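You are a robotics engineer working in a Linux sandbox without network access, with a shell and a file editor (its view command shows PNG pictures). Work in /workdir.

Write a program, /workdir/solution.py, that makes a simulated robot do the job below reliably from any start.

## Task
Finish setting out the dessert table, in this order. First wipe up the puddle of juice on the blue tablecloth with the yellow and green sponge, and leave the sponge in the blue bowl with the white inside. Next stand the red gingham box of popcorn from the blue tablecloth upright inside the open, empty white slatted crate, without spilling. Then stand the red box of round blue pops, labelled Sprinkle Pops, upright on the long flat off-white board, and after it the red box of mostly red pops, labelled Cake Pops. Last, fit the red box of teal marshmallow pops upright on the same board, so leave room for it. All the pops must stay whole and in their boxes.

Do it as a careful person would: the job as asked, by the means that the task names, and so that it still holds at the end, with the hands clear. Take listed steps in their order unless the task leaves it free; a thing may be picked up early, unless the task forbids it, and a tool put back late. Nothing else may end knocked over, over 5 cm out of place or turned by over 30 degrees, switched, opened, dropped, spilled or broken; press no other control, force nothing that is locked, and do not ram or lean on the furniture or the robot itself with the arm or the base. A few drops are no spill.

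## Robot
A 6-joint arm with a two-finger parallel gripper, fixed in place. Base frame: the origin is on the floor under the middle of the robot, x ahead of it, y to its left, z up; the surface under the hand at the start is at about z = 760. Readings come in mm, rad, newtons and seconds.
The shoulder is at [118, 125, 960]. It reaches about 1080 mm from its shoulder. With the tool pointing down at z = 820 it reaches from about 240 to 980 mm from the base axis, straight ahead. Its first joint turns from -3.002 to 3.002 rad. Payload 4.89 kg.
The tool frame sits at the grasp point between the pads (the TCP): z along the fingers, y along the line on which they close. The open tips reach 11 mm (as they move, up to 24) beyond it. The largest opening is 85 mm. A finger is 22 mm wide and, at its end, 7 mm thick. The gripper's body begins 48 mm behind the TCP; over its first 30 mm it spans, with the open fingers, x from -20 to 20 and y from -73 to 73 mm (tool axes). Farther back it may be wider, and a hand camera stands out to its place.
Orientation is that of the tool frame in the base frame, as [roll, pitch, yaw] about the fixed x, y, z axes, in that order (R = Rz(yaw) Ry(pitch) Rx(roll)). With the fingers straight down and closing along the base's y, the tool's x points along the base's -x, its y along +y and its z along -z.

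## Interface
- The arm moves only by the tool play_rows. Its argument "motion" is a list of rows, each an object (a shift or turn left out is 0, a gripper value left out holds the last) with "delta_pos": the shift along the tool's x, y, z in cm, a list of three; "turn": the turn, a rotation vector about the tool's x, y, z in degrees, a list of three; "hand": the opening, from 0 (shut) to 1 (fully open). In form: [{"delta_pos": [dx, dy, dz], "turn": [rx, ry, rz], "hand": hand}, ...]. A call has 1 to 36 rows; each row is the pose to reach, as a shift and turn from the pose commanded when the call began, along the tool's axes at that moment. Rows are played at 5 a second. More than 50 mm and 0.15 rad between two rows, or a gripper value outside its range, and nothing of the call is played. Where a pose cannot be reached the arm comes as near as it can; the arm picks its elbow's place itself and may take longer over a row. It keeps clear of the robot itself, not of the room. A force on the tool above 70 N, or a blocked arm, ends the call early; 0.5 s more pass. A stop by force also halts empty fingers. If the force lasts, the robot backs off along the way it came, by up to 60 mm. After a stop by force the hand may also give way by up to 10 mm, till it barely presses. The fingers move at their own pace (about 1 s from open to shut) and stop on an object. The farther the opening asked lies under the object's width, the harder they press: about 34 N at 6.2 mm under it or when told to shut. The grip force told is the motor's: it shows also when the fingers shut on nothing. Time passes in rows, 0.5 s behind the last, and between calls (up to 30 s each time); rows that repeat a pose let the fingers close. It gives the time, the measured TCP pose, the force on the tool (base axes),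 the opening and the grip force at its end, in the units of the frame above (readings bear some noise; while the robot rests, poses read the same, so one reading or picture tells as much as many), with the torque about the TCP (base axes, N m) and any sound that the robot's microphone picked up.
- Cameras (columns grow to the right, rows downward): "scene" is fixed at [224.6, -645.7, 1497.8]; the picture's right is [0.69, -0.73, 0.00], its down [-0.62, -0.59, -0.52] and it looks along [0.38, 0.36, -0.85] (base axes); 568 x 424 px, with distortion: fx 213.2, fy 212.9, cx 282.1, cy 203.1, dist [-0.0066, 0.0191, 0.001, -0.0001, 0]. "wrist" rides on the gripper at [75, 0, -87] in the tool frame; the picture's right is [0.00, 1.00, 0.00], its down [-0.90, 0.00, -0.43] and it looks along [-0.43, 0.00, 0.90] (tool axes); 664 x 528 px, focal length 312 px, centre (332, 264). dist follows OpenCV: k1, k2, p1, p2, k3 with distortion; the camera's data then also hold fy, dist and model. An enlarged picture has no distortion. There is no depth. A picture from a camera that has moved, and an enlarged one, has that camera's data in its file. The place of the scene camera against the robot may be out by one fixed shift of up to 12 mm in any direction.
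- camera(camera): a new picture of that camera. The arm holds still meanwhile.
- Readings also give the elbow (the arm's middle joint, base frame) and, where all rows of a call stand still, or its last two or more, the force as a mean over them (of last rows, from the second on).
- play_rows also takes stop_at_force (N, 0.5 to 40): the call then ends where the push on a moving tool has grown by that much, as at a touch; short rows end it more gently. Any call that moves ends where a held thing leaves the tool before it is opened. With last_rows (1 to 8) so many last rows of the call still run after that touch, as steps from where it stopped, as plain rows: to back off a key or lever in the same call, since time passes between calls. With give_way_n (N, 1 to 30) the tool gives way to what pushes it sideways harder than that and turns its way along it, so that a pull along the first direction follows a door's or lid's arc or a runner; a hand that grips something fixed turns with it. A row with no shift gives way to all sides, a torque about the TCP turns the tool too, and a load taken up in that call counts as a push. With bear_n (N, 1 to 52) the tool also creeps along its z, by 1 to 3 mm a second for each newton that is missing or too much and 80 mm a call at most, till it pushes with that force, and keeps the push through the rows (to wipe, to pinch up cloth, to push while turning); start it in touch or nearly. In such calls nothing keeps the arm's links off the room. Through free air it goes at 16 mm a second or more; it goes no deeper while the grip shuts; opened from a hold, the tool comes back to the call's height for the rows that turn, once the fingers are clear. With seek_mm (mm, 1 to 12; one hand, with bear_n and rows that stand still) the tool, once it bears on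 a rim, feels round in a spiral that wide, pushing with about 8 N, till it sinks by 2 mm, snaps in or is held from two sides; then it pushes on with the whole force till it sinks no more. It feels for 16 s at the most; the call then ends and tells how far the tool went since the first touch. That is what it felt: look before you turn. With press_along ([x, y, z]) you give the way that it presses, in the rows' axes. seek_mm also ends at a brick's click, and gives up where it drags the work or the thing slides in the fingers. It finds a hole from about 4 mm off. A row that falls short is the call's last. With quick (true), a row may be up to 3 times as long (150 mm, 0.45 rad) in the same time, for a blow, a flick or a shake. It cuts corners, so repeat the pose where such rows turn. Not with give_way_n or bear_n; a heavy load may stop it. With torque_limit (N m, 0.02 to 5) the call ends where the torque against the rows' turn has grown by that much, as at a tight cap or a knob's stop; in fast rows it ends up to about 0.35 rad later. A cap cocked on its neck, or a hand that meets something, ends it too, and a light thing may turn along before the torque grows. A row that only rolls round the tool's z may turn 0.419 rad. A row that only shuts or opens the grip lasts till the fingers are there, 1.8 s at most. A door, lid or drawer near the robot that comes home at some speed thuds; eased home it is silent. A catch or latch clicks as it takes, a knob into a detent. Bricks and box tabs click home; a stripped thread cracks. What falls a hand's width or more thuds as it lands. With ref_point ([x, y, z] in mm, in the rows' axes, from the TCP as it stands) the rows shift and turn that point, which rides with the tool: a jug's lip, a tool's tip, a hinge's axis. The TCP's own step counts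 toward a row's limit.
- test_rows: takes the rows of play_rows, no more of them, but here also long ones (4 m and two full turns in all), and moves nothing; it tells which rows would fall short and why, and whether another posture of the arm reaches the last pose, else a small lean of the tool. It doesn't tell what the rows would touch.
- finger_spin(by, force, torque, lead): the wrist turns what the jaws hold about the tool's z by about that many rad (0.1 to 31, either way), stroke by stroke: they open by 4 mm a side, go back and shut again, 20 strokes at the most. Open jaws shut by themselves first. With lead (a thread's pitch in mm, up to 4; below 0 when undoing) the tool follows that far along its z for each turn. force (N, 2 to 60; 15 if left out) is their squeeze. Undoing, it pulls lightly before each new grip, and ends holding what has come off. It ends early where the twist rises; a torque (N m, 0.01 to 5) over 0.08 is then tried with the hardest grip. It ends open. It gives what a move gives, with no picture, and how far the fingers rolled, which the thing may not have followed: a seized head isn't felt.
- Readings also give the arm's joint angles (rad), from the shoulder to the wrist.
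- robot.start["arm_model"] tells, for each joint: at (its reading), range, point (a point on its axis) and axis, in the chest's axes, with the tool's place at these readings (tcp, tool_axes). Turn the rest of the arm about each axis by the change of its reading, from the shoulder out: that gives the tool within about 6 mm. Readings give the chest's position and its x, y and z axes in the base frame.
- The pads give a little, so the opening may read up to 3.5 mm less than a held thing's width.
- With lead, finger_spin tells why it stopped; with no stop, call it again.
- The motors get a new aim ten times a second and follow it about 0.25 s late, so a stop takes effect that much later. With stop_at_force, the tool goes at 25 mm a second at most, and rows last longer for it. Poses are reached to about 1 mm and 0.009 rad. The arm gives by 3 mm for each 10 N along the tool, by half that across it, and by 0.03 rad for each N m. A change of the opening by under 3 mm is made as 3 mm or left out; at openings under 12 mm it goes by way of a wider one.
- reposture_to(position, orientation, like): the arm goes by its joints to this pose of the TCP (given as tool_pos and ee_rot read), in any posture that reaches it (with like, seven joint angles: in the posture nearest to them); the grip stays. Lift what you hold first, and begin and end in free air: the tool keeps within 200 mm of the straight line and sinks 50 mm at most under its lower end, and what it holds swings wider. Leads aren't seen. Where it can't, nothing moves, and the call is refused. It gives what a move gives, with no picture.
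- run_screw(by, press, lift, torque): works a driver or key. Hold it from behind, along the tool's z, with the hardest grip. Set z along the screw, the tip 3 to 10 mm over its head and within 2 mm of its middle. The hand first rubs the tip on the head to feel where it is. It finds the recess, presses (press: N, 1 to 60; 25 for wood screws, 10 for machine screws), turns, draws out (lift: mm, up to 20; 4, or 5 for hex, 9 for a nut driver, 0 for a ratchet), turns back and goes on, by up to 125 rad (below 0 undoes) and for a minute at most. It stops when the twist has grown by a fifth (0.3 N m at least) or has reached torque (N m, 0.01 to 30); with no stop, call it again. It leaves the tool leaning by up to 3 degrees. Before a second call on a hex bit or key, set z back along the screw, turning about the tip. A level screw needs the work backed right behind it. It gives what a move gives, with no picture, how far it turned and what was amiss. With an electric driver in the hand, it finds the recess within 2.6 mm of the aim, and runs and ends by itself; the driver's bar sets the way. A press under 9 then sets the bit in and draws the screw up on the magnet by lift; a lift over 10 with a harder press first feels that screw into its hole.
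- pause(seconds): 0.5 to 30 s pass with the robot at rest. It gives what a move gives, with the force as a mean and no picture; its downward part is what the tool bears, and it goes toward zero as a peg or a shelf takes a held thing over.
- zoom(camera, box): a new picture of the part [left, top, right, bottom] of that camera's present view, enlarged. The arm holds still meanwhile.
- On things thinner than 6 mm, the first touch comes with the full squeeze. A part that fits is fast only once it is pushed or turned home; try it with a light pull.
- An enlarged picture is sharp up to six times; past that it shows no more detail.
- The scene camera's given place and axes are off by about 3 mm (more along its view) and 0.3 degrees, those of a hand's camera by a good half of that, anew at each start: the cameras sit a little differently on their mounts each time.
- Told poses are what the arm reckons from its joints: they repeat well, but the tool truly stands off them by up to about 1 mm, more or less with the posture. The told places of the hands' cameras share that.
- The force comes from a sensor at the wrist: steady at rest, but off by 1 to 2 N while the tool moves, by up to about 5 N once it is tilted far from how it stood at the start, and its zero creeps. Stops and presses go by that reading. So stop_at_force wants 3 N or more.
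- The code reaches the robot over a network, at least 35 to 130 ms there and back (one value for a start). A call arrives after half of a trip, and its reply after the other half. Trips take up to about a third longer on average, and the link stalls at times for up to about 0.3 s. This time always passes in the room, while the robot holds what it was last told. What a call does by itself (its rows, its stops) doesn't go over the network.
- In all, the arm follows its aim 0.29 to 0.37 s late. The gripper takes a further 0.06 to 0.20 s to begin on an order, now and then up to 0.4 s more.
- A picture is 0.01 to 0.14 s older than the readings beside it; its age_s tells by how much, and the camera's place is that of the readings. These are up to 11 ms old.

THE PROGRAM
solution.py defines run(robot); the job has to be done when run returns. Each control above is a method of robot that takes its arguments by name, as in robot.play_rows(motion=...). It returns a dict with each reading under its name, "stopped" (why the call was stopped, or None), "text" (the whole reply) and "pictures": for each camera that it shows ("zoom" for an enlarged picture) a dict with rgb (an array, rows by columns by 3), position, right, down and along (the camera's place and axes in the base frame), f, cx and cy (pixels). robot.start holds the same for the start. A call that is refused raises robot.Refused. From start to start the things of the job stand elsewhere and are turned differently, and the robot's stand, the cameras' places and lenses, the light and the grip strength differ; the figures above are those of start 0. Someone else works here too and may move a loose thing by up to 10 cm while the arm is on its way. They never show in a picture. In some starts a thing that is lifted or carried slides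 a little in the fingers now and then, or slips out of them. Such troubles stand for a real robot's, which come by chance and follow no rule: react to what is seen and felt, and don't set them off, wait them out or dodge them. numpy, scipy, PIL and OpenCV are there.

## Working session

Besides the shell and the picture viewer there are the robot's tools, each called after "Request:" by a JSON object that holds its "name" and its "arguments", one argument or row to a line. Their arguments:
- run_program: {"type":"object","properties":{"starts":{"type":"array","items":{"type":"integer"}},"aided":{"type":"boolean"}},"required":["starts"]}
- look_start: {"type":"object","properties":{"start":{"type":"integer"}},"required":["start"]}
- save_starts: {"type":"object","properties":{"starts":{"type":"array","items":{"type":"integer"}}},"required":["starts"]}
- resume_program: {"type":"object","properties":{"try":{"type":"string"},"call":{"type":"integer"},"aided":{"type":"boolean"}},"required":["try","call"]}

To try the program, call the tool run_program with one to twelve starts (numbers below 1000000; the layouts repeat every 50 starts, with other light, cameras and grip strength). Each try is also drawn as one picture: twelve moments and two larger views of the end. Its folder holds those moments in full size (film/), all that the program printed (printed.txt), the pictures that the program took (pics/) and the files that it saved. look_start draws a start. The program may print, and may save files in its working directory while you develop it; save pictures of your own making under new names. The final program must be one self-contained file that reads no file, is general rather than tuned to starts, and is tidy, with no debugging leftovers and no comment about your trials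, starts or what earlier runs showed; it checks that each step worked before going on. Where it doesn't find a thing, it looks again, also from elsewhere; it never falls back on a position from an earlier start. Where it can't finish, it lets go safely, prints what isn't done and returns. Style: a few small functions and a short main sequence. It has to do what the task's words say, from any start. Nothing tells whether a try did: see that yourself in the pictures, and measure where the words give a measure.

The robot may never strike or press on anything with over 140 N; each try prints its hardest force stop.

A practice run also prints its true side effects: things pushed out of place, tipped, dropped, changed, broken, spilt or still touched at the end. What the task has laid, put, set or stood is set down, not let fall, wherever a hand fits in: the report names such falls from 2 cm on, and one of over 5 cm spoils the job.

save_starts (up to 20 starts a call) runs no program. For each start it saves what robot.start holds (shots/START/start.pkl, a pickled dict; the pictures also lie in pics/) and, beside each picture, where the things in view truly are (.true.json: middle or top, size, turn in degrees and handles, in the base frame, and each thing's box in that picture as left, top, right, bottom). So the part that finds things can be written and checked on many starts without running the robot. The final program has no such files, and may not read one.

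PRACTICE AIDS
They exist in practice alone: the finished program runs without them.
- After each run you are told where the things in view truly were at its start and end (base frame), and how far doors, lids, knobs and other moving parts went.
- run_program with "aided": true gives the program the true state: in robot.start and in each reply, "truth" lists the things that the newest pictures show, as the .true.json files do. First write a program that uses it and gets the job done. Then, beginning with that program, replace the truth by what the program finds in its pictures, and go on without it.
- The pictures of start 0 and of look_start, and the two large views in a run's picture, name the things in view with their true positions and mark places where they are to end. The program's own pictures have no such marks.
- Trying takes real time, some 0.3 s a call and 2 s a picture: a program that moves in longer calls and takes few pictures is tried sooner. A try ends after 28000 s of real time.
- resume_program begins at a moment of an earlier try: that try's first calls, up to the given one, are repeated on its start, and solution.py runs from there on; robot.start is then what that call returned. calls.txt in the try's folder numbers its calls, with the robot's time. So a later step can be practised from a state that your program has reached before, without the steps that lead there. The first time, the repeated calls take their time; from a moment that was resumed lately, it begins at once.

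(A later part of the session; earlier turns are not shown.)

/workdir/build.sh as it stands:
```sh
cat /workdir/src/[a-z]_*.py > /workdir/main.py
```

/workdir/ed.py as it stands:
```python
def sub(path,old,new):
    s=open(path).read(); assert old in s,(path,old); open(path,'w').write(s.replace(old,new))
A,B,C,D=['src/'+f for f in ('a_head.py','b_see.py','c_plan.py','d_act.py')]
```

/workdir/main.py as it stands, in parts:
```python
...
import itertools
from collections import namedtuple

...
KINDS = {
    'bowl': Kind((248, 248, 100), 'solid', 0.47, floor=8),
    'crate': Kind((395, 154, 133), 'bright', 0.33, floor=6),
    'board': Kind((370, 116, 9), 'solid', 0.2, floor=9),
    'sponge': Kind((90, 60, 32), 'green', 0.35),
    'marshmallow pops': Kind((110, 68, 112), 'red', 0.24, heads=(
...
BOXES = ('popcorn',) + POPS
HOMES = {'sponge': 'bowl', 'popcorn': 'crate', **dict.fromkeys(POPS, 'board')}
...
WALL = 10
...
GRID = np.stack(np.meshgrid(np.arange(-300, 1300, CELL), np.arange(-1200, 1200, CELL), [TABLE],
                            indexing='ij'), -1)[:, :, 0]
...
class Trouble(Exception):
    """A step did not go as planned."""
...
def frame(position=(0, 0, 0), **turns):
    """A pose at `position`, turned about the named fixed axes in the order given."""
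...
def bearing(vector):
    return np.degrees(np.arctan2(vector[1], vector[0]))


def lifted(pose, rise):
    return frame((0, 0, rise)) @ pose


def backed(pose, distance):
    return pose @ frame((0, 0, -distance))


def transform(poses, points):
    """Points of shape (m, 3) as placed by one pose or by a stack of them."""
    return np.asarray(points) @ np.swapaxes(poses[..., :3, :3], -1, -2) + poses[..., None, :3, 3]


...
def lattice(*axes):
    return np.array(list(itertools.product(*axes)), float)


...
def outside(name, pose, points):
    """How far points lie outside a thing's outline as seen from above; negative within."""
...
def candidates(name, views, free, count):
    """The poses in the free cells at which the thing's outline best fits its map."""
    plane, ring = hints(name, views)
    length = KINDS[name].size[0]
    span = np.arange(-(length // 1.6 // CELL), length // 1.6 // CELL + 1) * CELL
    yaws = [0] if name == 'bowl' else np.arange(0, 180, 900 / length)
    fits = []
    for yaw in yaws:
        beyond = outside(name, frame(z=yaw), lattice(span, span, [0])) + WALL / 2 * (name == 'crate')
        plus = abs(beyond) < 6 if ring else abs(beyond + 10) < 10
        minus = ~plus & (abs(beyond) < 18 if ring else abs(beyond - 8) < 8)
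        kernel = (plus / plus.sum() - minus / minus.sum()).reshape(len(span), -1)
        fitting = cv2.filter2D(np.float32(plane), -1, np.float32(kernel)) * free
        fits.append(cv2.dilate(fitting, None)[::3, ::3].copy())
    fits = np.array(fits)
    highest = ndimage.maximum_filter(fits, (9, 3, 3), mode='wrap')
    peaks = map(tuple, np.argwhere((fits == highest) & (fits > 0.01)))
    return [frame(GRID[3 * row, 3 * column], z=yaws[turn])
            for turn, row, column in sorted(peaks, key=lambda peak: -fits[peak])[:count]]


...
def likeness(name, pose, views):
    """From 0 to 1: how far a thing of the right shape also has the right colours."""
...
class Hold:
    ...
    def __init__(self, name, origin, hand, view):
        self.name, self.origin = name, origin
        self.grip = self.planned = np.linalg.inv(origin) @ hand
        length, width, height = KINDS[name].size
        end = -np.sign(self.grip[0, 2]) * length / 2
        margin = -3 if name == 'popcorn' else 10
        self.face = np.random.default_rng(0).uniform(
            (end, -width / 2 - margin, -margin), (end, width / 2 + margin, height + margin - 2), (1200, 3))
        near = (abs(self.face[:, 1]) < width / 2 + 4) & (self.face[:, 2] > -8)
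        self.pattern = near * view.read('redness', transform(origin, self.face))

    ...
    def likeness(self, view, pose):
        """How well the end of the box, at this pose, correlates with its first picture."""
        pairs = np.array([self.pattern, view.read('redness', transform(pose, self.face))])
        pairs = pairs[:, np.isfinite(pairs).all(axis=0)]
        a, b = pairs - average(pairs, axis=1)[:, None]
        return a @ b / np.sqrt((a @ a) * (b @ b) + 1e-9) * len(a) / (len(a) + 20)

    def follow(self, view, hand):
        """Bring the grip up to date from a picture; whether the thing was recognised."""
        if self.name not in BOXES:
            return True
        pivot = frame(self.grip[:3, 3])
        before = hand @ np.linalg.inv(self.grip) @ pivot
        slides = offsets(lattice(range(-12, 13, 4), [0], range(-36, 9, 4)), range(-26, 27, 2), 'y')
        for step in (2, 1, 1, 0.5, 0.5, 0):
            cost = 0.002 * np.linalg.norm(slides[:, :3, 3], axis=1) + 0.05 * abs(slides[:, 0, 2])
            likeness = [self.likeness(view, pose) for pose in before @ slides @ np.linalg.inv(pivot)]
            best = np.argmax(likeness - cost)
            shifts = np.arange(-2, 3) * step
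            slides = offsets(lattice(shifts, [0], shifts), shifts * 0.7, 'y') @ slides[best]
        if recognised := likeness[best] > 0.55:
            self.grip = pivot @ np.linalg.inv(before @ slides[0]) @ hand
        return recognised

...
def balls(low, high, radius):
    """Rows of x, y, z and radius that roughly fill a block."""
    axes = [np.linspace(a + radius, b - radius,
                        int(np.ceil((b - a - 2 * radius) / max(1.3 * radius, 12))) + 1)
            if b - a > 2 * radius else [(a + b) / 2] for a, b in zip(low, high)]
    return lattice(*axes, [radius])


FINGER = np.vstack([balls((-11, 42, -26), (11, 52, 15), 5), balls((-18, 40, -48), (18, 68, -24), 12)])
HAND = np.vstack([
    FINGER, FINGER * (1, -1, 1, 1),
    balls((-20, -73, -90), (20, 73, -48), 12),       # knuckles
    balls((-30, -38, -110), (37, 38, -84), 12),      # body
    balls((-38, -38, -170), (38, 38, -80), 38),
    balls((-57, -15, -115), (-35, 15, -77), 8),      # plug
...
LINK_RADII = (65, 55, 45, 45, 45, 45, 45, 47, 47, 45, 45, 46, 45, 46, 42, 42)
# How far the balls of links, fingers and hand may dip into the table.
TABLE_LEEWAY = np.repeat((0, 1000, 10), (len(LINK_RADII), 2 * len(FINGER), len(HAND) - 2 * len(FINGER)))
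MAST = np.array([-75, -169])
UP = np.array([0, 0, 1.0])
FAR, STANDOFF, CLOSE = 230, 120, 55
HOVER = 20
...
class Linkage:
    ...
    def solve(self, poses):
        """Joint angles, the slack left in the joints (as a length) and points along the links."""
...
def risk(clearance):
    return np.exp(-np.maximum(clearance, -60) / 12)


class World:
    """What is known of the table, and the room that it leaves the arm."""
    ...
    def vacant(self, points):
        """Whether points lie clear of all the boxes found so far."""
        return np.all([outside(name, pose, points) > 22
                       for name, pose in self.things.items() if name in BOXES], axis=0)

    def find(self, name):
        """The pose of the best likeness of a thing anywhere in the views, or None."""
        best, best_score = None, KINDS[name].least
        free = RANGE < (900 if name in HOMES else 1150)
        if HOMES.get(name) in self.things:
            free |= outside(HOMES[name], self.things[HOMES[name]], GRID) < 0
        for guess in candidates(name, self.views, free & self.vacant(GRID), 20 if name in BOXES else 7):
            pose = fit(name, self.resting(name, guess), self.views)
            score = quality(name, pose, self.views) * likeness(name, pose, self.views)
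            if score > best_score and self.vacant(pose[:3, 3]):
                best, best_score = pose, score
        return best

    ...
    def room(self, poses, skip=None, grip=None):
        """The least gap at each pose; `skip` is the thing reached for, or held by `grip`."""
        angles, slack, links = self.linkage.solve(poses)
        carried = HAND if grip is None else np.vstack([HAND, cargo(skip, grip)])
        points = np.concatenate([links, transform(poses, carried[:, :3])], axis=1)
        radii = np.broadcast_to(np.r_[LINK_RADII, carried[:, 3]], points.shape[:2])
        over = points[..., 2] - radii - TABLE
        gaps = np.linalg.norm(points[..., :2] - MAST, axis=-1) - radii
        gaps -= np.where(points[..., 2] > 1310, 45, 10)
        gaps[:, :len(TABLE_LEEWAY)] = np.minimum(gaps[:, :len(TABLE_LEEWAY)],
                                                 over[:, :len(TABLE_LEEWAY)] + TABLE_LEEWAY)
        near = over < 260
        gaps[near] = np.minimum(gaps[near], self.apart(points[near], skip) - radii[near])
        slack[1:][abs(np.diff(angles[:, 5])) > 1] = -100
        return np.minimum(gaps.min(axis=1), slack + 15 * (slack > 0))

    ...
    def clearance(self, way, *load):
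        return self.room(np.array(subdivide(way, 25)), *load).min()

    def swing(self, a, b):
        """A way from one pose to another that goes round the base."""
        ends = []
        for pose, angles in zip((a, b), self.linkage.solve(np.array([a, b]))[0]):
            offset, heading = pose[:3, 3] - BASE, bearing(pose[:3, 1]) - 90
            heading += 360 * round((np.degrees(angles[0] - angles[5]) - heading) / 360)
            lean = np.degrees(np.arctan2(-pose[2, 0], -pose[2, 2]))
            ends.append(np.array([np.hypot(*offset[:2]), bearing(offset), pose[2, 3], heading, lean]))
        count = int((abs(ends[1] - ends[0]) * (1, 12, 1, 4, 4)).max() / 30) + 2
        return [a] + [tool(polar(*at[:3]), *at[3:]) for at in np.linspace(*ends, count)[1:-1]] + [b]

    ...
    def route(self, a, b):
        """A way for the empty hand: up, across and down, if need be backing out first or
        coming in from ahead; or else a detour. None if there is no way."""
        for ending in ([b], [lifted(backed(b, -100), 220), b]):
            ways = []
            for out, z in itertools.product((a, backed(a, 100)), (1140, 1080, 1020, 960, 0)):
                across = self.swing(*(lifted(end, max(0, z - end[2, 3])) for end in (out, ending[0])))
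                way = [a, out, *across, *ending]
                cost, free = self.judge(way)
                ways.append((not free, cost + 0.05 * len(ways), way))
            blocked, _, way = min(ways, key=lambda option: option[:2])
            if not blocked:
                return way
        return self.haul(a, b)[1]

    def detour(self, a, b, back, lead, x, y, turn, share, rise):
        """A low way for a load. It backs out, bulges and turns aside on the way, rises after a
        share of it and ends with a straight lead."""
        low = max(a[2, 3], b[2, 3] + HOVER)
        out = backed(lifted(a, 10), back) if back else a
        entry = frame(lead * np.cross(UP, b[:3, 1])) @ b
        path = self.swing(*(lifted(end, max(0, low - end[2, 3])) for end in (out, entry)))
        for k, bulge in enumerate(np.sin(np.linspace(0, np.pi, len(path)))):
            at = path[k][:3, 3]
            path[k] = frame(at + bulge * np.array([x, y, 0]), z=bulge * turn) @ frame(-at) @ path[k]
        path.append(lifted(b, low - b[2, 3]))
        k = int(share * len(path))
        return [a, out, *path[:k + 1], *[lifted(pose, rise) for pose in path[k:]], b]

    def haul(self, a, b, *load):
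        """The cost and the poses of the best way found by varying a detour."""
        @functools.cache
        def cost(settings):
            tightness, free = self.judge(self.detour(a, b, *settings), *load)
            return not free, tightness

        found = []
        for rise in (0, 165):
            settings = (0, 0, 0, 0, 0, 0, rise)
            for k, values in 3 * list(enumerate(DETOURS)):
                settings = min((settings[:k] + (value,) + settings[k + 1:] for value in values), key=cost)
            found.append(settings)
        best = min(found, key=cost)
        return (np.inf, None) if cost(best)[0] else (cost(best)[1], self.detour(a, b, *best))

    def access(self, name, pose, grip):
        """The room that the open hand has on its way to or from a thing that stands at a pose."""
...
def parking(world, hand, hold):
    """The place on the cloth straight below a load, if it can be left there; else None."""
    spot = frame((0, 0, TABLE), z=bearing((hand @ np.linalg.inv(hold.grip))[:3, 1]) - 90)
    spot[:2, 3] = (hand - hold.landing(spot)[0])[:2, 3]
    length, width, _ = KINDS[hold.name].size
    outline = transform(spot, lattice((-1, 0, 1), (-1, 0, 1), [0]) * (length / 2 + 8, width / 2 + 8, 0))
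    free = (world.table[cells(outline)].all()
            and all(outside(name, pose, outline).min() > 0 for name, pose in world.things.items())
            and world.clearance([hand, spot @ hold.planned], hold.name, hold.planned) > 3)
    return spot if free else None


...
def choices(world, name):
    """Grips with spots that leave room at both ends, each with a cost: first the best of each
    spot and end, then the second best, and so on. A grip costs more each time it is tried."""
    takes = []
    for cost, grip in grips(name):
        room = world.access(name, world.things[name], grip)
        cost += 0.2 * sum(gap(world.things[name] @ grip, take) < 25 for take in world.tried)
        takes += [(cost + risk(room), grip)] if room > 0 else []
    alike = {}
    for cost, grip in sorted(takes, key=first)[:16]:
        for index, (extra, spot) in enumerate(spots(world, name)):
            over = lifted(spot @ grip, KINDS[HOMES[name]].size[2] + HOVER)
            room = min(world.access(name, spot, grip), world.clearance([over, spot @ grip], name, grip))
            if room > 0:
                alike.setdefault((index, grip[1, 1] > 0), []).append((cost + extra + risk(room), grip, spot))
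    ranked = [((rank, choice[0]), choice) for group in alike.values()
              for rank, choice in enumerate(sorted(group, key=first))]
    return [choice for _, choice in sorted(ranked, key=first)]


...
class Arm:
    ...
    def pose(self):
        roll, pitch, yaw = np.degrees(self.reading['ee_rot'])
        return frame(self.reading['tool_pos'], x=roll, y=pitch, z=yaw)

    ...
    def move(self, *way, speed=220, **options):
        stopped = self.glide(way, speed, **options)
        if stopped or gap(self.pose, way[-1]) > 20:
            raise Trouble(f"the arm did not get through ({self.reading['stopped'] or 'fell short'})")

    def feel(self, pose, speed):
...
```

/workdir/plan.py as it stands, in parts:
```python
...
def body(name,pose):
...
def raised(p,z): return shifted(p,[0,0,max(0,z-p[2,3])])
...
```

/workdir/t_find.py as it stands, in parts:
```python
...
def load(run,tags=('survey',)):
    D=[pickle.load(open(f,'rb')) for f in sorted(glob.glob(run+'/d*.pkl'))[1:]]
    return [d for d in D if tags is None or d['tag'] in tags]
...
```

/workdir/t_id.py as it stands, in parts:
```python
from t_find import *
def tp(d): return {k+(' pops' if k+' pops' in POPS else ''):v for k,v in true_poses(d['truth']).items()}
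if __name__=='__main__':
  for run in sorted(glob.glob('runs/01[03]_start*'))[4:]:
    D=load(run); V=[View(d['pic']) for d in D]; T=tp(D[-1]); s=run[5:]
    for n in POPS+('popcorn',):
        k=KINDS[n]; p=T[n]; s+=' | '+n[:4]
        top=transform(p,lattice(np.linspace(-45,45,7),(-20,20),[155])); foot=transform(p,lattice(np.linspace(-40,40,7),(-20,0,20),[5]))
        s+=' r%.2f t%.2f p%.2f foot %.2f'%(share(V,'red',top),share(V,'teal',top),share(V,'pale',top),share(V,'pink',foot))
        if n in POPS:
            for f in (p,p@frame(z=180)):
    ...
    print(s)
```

Request:
{"name": "run_program", "arguments": {
  "starts": [732]
}}

```text
start 732: the program ran to its end; ended at 35 s after 500 calls; force stops 0; side effects: sponge was laid on the spill, not wiped over it; picture: runs/035_start732/film.png
truly, at the start (base frame, mm): sponge middle [364.0, -311.0, 776.0]; spare bowl top [752.0, 108.0, 768.0], turned -35.0 degrees; gingham popcorn box middle [307.0, -482.0, 842.0], turned 157.0 degrees; sprinkle pop box middle [686.0, -403.0, 816.0], turned -135.0 degrees; long white board middle [909.0, -517.0, 764.0], turned -135.0 degrees; cake pop box middle [778.0, -240.0, 816.0], turned -135.0 degrees; marshmallow pop box middle [474.0, -403.0, 816.0], turned -135.0 degrees; red cake pop middle [771.0, -227.0, 855.0], turned -135.0 degrees; red cake pop middle [800.0, -197.0, 861.0], turned -136.0 degrees; marshmallow pop middle [495.0, -362.0, 859.0], turned -136.0 degrees; blue sprinkle cake pop middle [767.0, -274.0, 863.0], turned -136.0 degrees; red cake pop middle [792.0, -249.0, 864.0], turned -135.0 degrees; marshmallow pop middle [478.0, -378.0, 864.0], turned -135.0 degrees; red cake pop middle [818.0, -224.0, 862.0], turned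 -134.0 degrees; marshmallow pop middle [507.0, -392.0, 862.0], turned -134.0 degrees; marshmallow pop middle [462.0, -395.0, 865.0], turned -135.0 degrees
truly, at the end (base frame, mm): sponge middle [364.0, -311.0, 776.0]; spare bowl top [752.0, 108.0, 768.0], turned -35.0 degrees; gingham popcorn box middle [307.0, -482.0, 842.0], turned 157.0 degrees; sprinkle pop box middle [686.0, -403.0, 816.0], turned -135.0 degrees; long white board middle [909.0, -517.0, 764.0], turned -135.0 degrees; cake pop box middle [778.0, -240.0, 816.0], turned -135.0 degrees; marshmallow pop box middle [474.0, -403.0, 816.0], turned -135.0 degrees; red cake pop middle [771.0, -227.0, 855.0], turned -135.0 degrees; red cake pop middle [800.0, -197.0, 861.0], turned -136.0 degrees; marshmallow pop middle [495.0, -362.0, 859.0], turned -136.0 degrees; blue sprinkle cake pop middle [767.0, -274.0, 863.0], turned -136.0 degrees; red cake pop middle [792.0, -249.0, 864.0], turned -135.0 degrees; marshmallow pop middle [478.0, -378.0, 864.0], turned -135.0 degrees; red cake pop middle [818.0, -224.0, 862.0], turned -134.0 degrees; marshmallow pop middle [507.0, -392.0, 862.0], turned -134.0 degrees; marshmallow pop middle [462.0, -395.0, 865.0], turned -135.0 degrees
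192 of 500
```

```bash
cd /workdir && cp main.py solution.py && cat > t_body2.py <<'E'
import pickle,re,collections,sys
from main import *
from PIL import Image, ImageDraw
np.set_printoptions(precision=2,suppress=True,linewidth=200)
out,model=pickle.load(open(sys.argv[1],'rb'))
w=World({'arm_model':model})
G=[];Bd=[];c=collections.Counter()
for poses,t in out:
    m=re.search(r'\(row (\d+): ([^;)]*)',t)
    c[m.group(2) if m else t[:30]]+=1
    if m:
        k=int(m.group(1))-1; G+=list(poses[:k])
        if 'body' in m.group(2): Bd.append(poses[k])
    else: G+=list(poses)
print(c)
G=np.array(G);Bd=np.array(Bd)
aG,_,lG=w.linkage.solve(G); aB,_,lB=w.linkage.solve(Bd)
rB=np.array([w.room(p[None])[0] for p in Bd]); print('bad with room>0',(rB>0).sum(),'of',len(rB))
im=Image.new('RGB',(1500,1000),'white'); d=ImageDraw.Draw(im)
for L,col,r in ((lG,'green',1),(lB,'red',3)):
    for i,l in enumerate(L):
        p=l[8]
        cc=col if col=='green' or rB[i]>0 else 'orange'
        x,y=(p[0]+250)*1.5,(-p[1])*1.5; d.ellipse((x-r,y-r,x+r,y+r),fill=cc)
        x,y=750+(-p[1])*1.2,(1450-p[2])*1.5; d.ellipse((x-r,y-r,x+r,y+r),fill=cc)
x,y=(MAST[0]+250)*1.5,-MAST[1]*1.5; d.ellipse((x-8,y-8,x+8,y+8),outline='black')
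im.save('v/a.png')
for i in np.argsort(-rB)[:40]: print(aB[i],Bd[i][:3,3].round(),round(rB[i]),lB[i,8].round())
pickle.dump((G,Bd),open('gb.pkl','wb'))
E
python t_body2.py runs/035_start732/body.pkl
```

```text
Counter({'every row is in reach': 308, "the arm would meet the robot's body": 184, 'joint 3 at its end (1 is at the shoulder': 8})
bad with room>0 21 of 184
[-2.09  0.85  0.38  0.6   0.75 -2.36] [  -3. -736. 1180.] 30 [-293. -616. 1380.]
[-1.63  0.84  2.49  4.62  1.72  0.04] [ 130. -504.  886.] 29 [  47. -236.  836.]
[-1.88 -0.17  2.12  2.5   0.54 -0.96] [ 253. -524. 1176.] 25 [ -34. -300. 1223.]
[-1.84  0.87  2.47  4.56  1.49 -0.03] [  72. -531.  862.] 20 [  -5. -234.  827.]
[-1.87  0.74  2.74  4.5   1.1  -0.27] [ 176. -448.  876.] 20 [  15. -143.  881.]
[-1.9  -0.2   2.15  2.83  1.14 -0.33] [ 116. -561. 1171.] 17 [ -38. -284. 1223.]
[-1.91 -0.18  2.12  2.63  0.76 -0.72] [ 194. -549. 1170.] 17 [ -44. -294. 1227.]
[-1.87 -0.12  2.48  2.78  1.08 -0.81] [ 181. -460.  952.] 15 [ -11. -232. 1088.]
[-1.88 -0.32  2.3   2.47  1.34 -0.41] [ 113. -462. 1046.] 12 [ -14. -236. 1197.]
[-1.88 -0.33  2.32  1.82  1.   -1.9 ] [ 226. -350.  983.] 10 [ -14. -231. 1191.]
[-1.95 -0.15  2.12  2.76  0.85 -0.57] [ 147. -571. 1175.] 9 [ -59. -296. 1221.]
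[-1.95 -0.13  2.16  3.08  1.36 -0.12] [  25. -580. 1175.] 9 [ -59. -294. 1196.]
[-1.87  0.23  2.65  3.81  1.04 -0.35] [ 178. -484.  953.] 9 [  -1. -197.  973.]
[-1.88 -0.3   2.36  3.13  1.17 -0.21] [ 135. -510. 1163.] 9 [ -14. -228. 1171.]
[-1.96 -0.15  2.18  3.08  1.36 -0.12] [  24. -572. 1174.] 6 [ -57. -285. 1195.]
[-1.9   0.2   2.68  3.42  1.06 -0.68] [ 177. -442.  870.] 6 [  -2. -182.  975.]
[-1.97 -0.19  2.14  2.73  0.92 -0.54] [ 130. -561. 1170.] 5 [ -58. -282. 1226.]
[-2.04  0.71  0.58  1.    1.17 -2.23] [ -47. -715. 1146.] 4 [-246. -604. 1395.]
[-1.97 -0.04  2.15  3.13  0.72 -0.44] [ 152. -591. 1180.] 3 [ -72. -312. 1169.]
[-1.98 -0.09  2.08  2.5   0.45 -1.02] [ 202. -560. 1180.] 3 [ -75. -313. 1214.]
[-2.   -0.21  2.24  2.91  0.71 -0.56] [ 165. -538. 1180.] 2 [ -57. -257. 1192.]
[-1.98 -0.26  2.29  3.1   1.23 -0.18] [  63. -536. 1175.] -1 [ -45. -242. 1186.]
[-2.   -0.2   2.3   3.2   0.96 -0.29] [ 110. -546. 1175.] -1 [ -54. -249. 1165.]
[-2.01 -0.56  2.2   2.16  0.87 -0.85] [ 178. -434. 1180.] -2 [ -20. -172. 1290.]
[-1.94 -0.47  2.27  2.6   1.05 -0.45] [ 148. -475. 1175.] -3 [ -17. -199. 1244.]
[-2.    0.65  0.77  0.49  0.74 -2.64] [ 105. -651. 1180.] -5 [-218. -607. 1362.]
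[-1.92 -0.49  2.13  2.25  1.31 -0.36] [ 106. -449. 1175.] -11 [ -13. -201. 1308.]
[-2.06 -0.01  2.02  2.85  0.81 -0.55] [  68. -625. 1175.] -11 [-114. -328. 1208.]
[-1.88 -0.29  1.93  1.92  0.93 -1.13] [ 199. -483. 1180.] -11 [ -28. -279. 1337.]
[-1.89 -0.3   1.8   1.14  0.98 -2.17] [ 226. -356. 1171.] -12 [ -30. -273. 1396.]
[-2.08  0.67  0.62  1.11  1.05 -1.92] [ -56. -736. 1180.] -13 [-260. -579. 1411.]
[-1.89 -0.25  1.86  1.31  0.7  -1.95] [ 260. -418. 1180.] -14 [ -36. -294. 1358.]
[-1.89 -0.27  1.8   1.01  0.88 -2.3 ] [ 250. -347. 1175.] -14 [ -33. -285. 1387.]
[-1.9  -0.21  1.86  2.11  1.33 -0.45] [  82. -532. 1180.] -15 [ -45. -307. 1343.]
[-1.9  -0.3   1.96  1.68  0.7  -1.54] [ 242. -452. 1180.] -15 [ -34. -271. 1331.]
[-1.98 -0.08  1.98  2.33  0.62 -1.06] [ 170. -578. 1170.] -17 [ -83. -329. 1249.]
[-1.9  -0.28  1.82  1.69  1.18 -1.18] [ 140. -459. 1175.] -17 [ -37. -281. 1381.]
[-2.01  0.16  1.89  3.11  1.19 -0.2 ] [ -15. -693. 1180.] -17 [-124. -395. 1190.]
[-1.96 -0.33  2.05  2.34  1.17 -0.5 ] [  98. -513. 1180.] -18 [ -43. -253. 1301.]
[-1.91 -0.25  2.01  2.41  1.25 -0.39] [  94. -541. 1180.] -19 [ -40. -285. 1296.]
```

View /workdir/v/a.png

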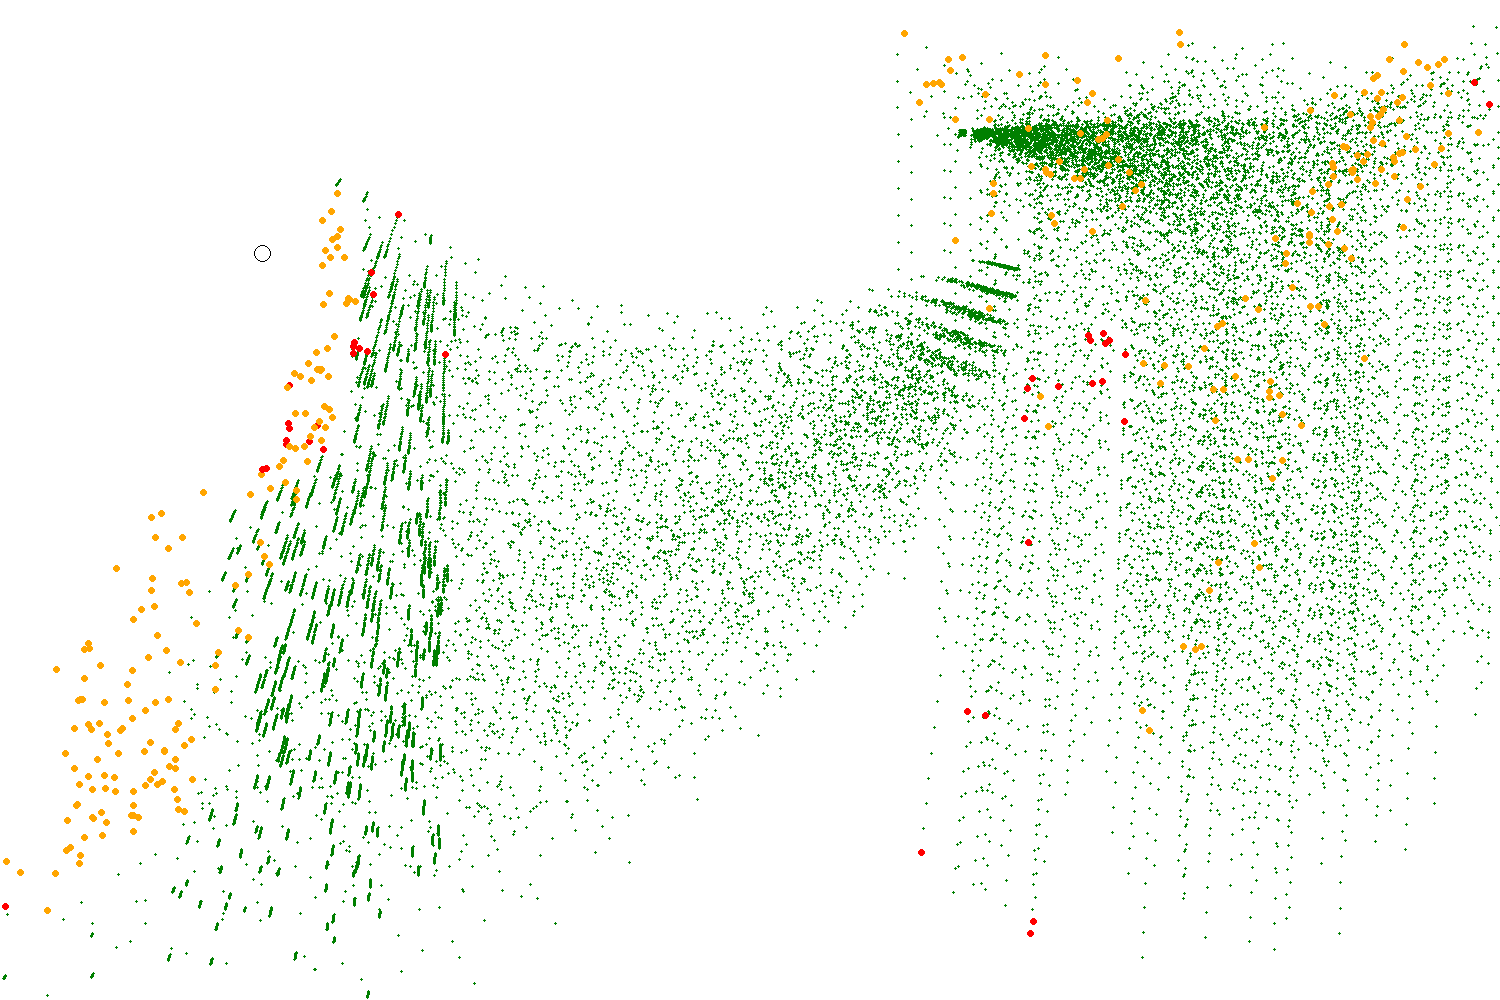

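```bash
cd /workdir && cat > t_body3.py <<'E'
import pickle
from main import *
out,model=pickle.load(open('runs/035_start732/body.pkl','rb'))
w=World({'arm_model':model})
G,Bd=pickle.load(open('gb.pkl','rb'))
aG,sG,lG=w.linkage.solve(G); aB,sB,lB=w.linkage.solve(Bd)
k=(aG[:,0]<-1.6)&(sG>0); aG,lG=aG[k],lG[k]
k=(aB[:,2]<2.7)&(aB[:,3]<4.3)&(sB>0); aB,lB=aB[k],lB[k]
R=np.array(LINK_RADII); res=[]
print(len(aG),len(aB))
def g(l,M,lo,hi,z): return (np.linalg.norm(l[...,:2]-M,axis=-1)-R-np.where(l[...,2]>z,hi,lo)).min(1)
print('now',(g(lB,MAST,10,45,1310)>0).sum(),(g(lG,MAST,10,45,1310)<0).sum())
for x in range(-150,-50,10):
  for y in range(-260,-150,10):
    dG=np.linalg.norm(lG[...,:2]-(x,y),axis=-1)-R; dB=np.linalg.norm(lB[...,:2]-(x,y),axis=-1)-R
    for z in (1250,1310,2000):
      for lo in range(0,100,5):
        for up in (0,15,35) if z<2000 else (0,):
          fn=((dB-np.where(lB[...,2]>z,lo+up,lo)).min(1)>0).sum()
          if fn>3: continue
          fp=((dG-np.where(lG[...,2]>z,lo+up,lo)).min(1)<0).sum()
          res.append((fp+60*fn,fn,fp,x,y,lo,up,z))
for r in sorted(res)[:12]: print(r)
E
time python t_body3.py
```

```text
7129 181
now 18 1863
(np.int64(1064), np.int64(3), np.int64(884), -150, -200, 90, 0, 1250)
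(np.int64(1064), np.int64(3), np.int64(884), -150, -200, 90, 0, 1310)
(np.int64(1064), np.int64(3), np.int64(884), -150, -200, 90, 0, 2000)
(np.int64(1133), np.int64(0), np.int64(1133), -140, -190, 85, 0, 1250)
(np.int64(1133), np.int64(0), np.int64(1133), -140, -190, 85, 0, 1310)
(np.int64(1133), np.int64(0), np.int64(1133), -140, -190, 85, 0, 2000)
(np.int64(1189), np.int64(0), np.int64(1189), -150, -190, 95, 0, 1250)
(np.int64(1189), np.int64(0), np.int64(1189), -150, -190, 95, 0, 1310)
(np.int64(1189), np.int64(0), np.int64(1189), -150, -190, 95, 0, 2000)
(np.int64(1189), np.int64(3), np.int64(1009), -150, -180, 95, 0, 1250)
(np.int64(1189), np.int64(3), np.int64(1009), -150, -180, 95, 0, 1310)
(np.int64(1189), np.int64(3), np.int64(1009), -150, -180, 95, 0, 2000)
real	0m6.300s
user	0m6.158s
sys	0m0.150s
```

```bash
cd /workdir && cat t_self2.py | head -20; cat > t_body4.py <<'E'
import pickle,glob
from main import *
import t_self2 as T
np.set_printoptions(precision=2,suppress=True,linewidth=200)
w=World({'arm_model':T.model})
G=np.array(T.good); Bd=np.array([b[0] for b in T.bad if 'body' in b[1]])
aG,sG,lG=w.linkage.solve(G); aB,sB,lB=w.linkage.solve(Bd)
R=np.array(LINK_RADII)
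def g(l,M,lo,hi,z): return (np.linalg.norm(l[...,:2]-M,axis=-1)-R-np.where(l[...,2]>z,hi,lo)).min(1)
o,n=g(lB,MAST,10,45,1310),g(lB,(-140,-190),85,85,1310)
for i in np.argsort(aB[:,0]):
    if sB[i]>0: print(aB[i],round(o[i]),round(n[i]))
print(len(G),(g(lG,MAST,10,45,1310)<0).sum(),(g(lG,(-140,-190),85,85,1310)<0).sum())
E
python t_body4.py | tail -60
```

```text
import pickle, re, collections, numpy as np
from main import *
np.set_printoptions(precision=2,suppress=True,linewidth=200)
out,model=pickle.load(open('runs/026_start520/reach.pkl','rb'))
L=Linkage({'arm_model':model})
c=collections.Counter()
good=[];bad=[]
for way,t in out:
    if 'every row' in t: good+=list(way); continue
    m=re.search(r'\(row (\d+): ([^;]*)',t)
    if not m: c[t[:80]]+=1; continue
    k=int(m.group(1))-1; c[m.group(2)[:40]]+=1
    good+=list(way[:k]); bad.append((way[k],m.group(2),t,k,len(way)))
print(c)
if __name__=='__main__':
  for p,why,t,k,n in sorted(bad,key=lambda b:L.solve(b[0][None])[0][0,4])[::4]:
    a,s,links=L.solve(p[None]); pts=transform(p,HAND[:,:3])
    d=np.linalg.norm(links[0][:11,None]-pts[None],axis=-1)-HAND[:,3]
    i,j=np.unravel_index(d.argmin(),d.shape)
    print(a[0],round(s[0]),k,n,why[:25],round(d.min()),i,HAND[j],p[:3,3].round())
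Counter({"the arm would meet the robot's body": 202, 'joint 6 at its end (1 is at the shoulder': 14, 'joint 3 at its end (1 is at the shoulder': 5, "the arm can't take that pose from this p": 3, 'joint 4 at its end (1 is at the shoulder': 1, 'joint 3, 6 at its end (1 is at the shoul': 1})
[-2.17 -0.65  2.3   1.28  0.63 -2.01] 4 -5
[-1.97 -0.52  2.52  0.68  0.82 -2.96] 15 8
[-1.86 -0.24  2.14  1.65  0.54 -1.86] 26 -5
[-1.5  -0.27  2.39  0.82  0.94 -2.98] 91 74
30864 0 10
```

```bash
cd /workdir && nproc && cat t_all.py && python - <<'E'
from ed import *
sub(C,"MAST = np.array([-75, -169])\n","MAST, MAST_RADIUS = np.array([-140, -190]), 85\n")
sub(C,"""        gaps = np.linalg.norm(points[..., :2] - MAST, axis=-1) - radii
        gaps -= np.where(points[..., 2] > 1310, 45, 10)
""","""        gaps = np.linalg.norm(points[..., :2] - MAST, axis=-1) - MAST_RADIUS - radii
""")
sub(B,"""        beyond = outside(name, frame(z=yaw), lattice(span, span, [0])) + WALL / 2 * (name == 'crate')
""","""        beyond = outside(name, frame(z=yaw), lattice(span, span, [0]))
        beyond += WALL / 2 if name == 'crate' else 0
""")
sub(B,"""        self.face = np.random.default_rng(0).uniform(
            (end, -width / 2 - margin, -margin), (end, width / 2 + margin, height + margin - 2), (1200, 3))
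""","""        side, top = width / 2 + margin, height + margin - 2
        self.face = np.random.default_rng(0).uniform((end, -side, -margin), (end, side, top),
                                                     (1200, 3))
""")
sub(B,"""            likeness = [self.likeness(view, pose) for pose in before @ slides @ np.linalg.inv(pivot)]
            best = np.argmax(likeness - cost)
""","""            scores = [self.likeness(view, pose) for pose in before @ slides @ np.linalg.inv(pivot)]
            best = np.argmax(scores - cost)
""")
sub(B,"if recognised := likeness[best] > 0.55:","if recognised := scores[best] > 0.55:")
sub(C,"""FINGER = np.vstack([balls((-11, 42, -26), (11, 52, 15), 5), balls((-18, 40, -48), (18, 68, -24), 12)])
HAND = np.vstack([
    FINGER, FINGER * (1, -1, 1, 1),
""","""FINGER = np.vstack([balls((-11, 42, -26), (11, 52, 15), 5),
                    balls((-18, 40, -48), (18, 68, -24), 12)])
FINGERS = np.vstack([FINGER, FINGER * (1, -1, 1, 1)])
HAND = np.vstack([
    FINGERS,
""")
sub(C,"(len(LINK_RADII), 2 * len(FINGER), len(HAND) - 2 * len(FINGER)))","(len(LINK_RADII), len(FINGERS), len(HAND) - len(FINGERS)))")
sub(C,"""        for guess in candidates(name, self.views, free & self.vacant(GRID), 20 if name in BOXES else 7):
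""","""        free &= self.vacant(GRID)
        for guess in candidates(name, self.views, free, 20 if name in BOXES else 7):
""")
sub(C,"""            ends.append(np.array([np.hypot(*offset[:2]), bearing(offset), pose[2, 3], heading, lean]))
""","""            ends.append(np.r_[np.hypot(*offset[:2]), bearing(offset), pose[2, 3], heading, lean])
""")
sub(C,"""                across = self.swing(*(lifted(end, max(0, z - end[2, 3])) for end in (out, ending[0])))
                way = [a, out, *across, *ending]
""","""                way = [a, out, *self.swing(raised(out, z), raised(ending[0], z)), *ending]
""")
sub(C,"path = self.swing(*(lifted(end, max(0, low - end[2, 3])) for end in (out, entry)))","path = self.swing(raised(out, low), raised(entry, low))")
sub(C,"path.append(lifted(b, low - b[2, 3]))","path.append(raised(b, low))")
sub(A,"""def backed(pose, distance):""",'''def raised(pose, z):
    """The pose at a height of at least z."""
    return lifted(pose, max(0, z - pose[2, 3]))


def backed(pose, distance):''')
sub(C,"""                settings = min((settings[:k] + (value,) + settings[k + 1:] for value in values), key=cost)
""","""                varied = [(*settings[:k], value, *settings[k + 1:]) for value in values]
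                settings = min(varied, key=cost)
""")
sub(C,"""    outline = transform(spot, lattice((-1, 0, 1), (-1, 0, 1), [0]) * (length / 2 + 8, width / 2 + 8, 0))
""","""    x, y = length / 2 + 8, width / 2 + 8
    outline = transform(spot, lattice((-x, 0, x), (-y, 0, y), [0]))
""")
sub(C,"""            over = lifted(spot @ grip, KINDS[HOMES[name]].size[2] + HOVER)
            room = min(world.access(name, spot, grip), world.clearance([over, spot @ grip], name, grip))
            if room > 0:
                alike.setdefault((index, grip[1, 1] > 0), []).append((cost + extra + risk(room), grip, spot))
""","""            descent = [lifted(spot @ grip, KINDS[HOMES[name]].size[2] + HOVER), spot @ grip]
            room = min(world.access(name, spot, grip), world.clearance(descent, name, grip))
            if room > 0:
                alike[index, grip[1, 1] > 0].append((cost + extra + risk(room), grip, spot))
""")
sub(C,"    alike = {}\n","    alike = defaultdict(list)\n")
sub(A,"from collections import namedtuple","from collections import defaultdict, namedtuple")
sub(D,"""            raise Trouble(f"the arm did not get through ({self.reading['stopped'] or 'fell short'})")
""","""            reason = self.reading['stopped'] or 'it fell short'
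            raise Trouble(f'the arm did not get through: {reason}')
""")
E
sh build.sh; awk 'length>100 {print FILENAME": "FNR": "length": "$0}' src/*.py; python -c "import main"; tail -5 all0.txt
```

```text
2
from t_id import *
from tl import truth
from scipy import ndimage as ndi
np.set_printoptions(precision=1,suppress=True,linewidth=200)
ST=np.load('static.npy')
def world_of(i):
    w=World(pickle.load(open(f'shots/{i}/start.pkl','rb')))
    w.things={k+(' pops' if k+' pops' in POPS else ''):v for k,v in true_poses(truth(i)).items()}
    B=w.things['board']; L=(GRID-B[:3,3])@B[:3,:3]
    w.to_clutter=ndi.map_coordinates(ST,[(958.8-L[...,1]-250)/3,(L[...,0]+227.7+900)/3],order=1,cval=500)
    if 'bowl' not in w.things: w.things['bowl']=frame(polar(700,12 if i!=18 else 57,760))
    return w
if __name__=='__main__':
  for i in map(int,sys.argv[1:]):
    w=world_of(i); s=str(i); t0=time.time(); at=tool(polar(790,-73,1200),117,-28)
    for n in HOMES:
        try: grip,spot=plan(w,n,at)
        except Trouble as e: s+=' | FAIL '+n; w.things.pop(n); continue
        take=w.things[n]@grip; leave=spot@grip; c,way=w.haul(take,leave,n,grip); P=np.array(way)[:,:3,3]; st=np.linalg.norm(np.diff(P,axis=0),axis=1); hi=(P[1:,2]+P[:-1,2])/2-grip[2,3]-760>45; loc=np.linalg.inv(w.things[HOMES[n]])@spot
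        c0=w.route(at,backed(take,120))
        s+='|%s %.0f,%.0f,%.0f c%s %.0f %.0f %.0f'%(n[:2],np.degrees(np.arctan2(-grip[2,0],-grip[2,2])),grip[0,3],loc[0,3]+loc[2,0]*60,'NONE' if c0 is None else round(w.clearance(c0)),w.access(n,w.things[n],grip),w.clearance(way,n,grip),w.access(n,spot,grip))
        s+=' sw%.2f sl%.0f'%(w.linkage.solve(np.array(subdivide(way,25)+[backed(take,120),backed(leave,120)]))[0][:,4].max(),w.linkage.solve(np.array(subdivide(way,25)+[backed(take,120),backed(leave,120)]))[1].min())
        s+=' H%.0f/%.0f'%(st[hi].sum(),st.sum())
        w.things[n]=spot; at=backed(leave,120)
    print(s,'%.0fs'%(time.time()-t0),flush=True)
40|sp 0,0,0 c38 55 29 29 sw1.57 sl40 H501/787|po 45,-31,-0 c68 58 14 29 sw2.36 sl33 H719/862|sp 45,-32,-118 c50 36 27 25 sw1.55 sl113 H0/320|ca 50,-34,118 c45 25 25 44 sw1.83 sl96 H0/319|ma 75,-34,0 c30 36 17 19 sw1.76 sl9 H0/563 18s
42|sp 0,0,0 c34 39 29 29 sw1.57 sl24 H505/892|po 45,-31,-0 c63 29 14 29 sw2.36 sl33 H682/900|sp 45,-32,-118 c50 35 15 12 sw1.45 sl113 H0/310|ca 55,-34,118 c43 33 33 43 sw1.74 sl78 H0/461|ma 75,-34,0 c25 36 17 19 sw1.57 sl8 H0/561 19s
44|sp 0,0,0 c38 48 29 29 sw1.57 sl33 H488/913|po 25,-5,0 c63 63 14 47 sw1.63 sl8 H758/784|sp 45,-32,-118 c39 35 31 25 sw1.61 sl113 H0/312|ca 50,-34,118 c45 15 15 44 sw1.87 sl90 H0/318|ma 75,-34,0 c28 36 17 19 sw1.84 sl9 H0/564 21s
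46|sp 0,0,0 c36 38 29 29 sw1.57 sl58 H508/897|po 25,5,-0 c77 40 14 42 sw2.01 sl2 H714/878|sp 45,-32,-118 c34 36 27 25 sw1.55 sl113 H0/320|ca 50,-34,118 c45 25 25 44 sw1.83 sl96 H0/319|ma 75,-34,0 c30 36 17 19 sw1.76 sl9 H0/563 21s
48|sp 0,0,-0 c35 51 29 29 sw1.57 sl36 H500/963|po 25,-5,-0 c21 21 14 42 sw1.61 sl2 H773/885|sp 45,-32,-118 c34 36 27 25 sw1.55 sl113 H0/320|ca 50,-34,118 c45 24 24 44 sw1.83 sl96 H0/319|ma 75,-34,0 c30 36 17 19 sw1.76 sl9 H0/563 21s
```

```bash
cd /workdir && cp all0.txt all0_prev.txt; cp all1.txt all1_prev.txt; export OMP_NUM_THREADS=1 OPENBLAS_NUM_THREADS=1; (python t_all.py $(seq 0 2 48) > all0.txt 2>&1 &) ; python t_all.py $(seq 1 2 49) > all1.txt 2>&1; sleep 15; cat all0.txt all1.txt | wc -l; grep -c "FAIL\|NONE\|Error" all0.txt all1.txt
```

```text
Still running in the background as job /tmp/bash_jobs.1000/c0531f98b65d (pid 31107).
```

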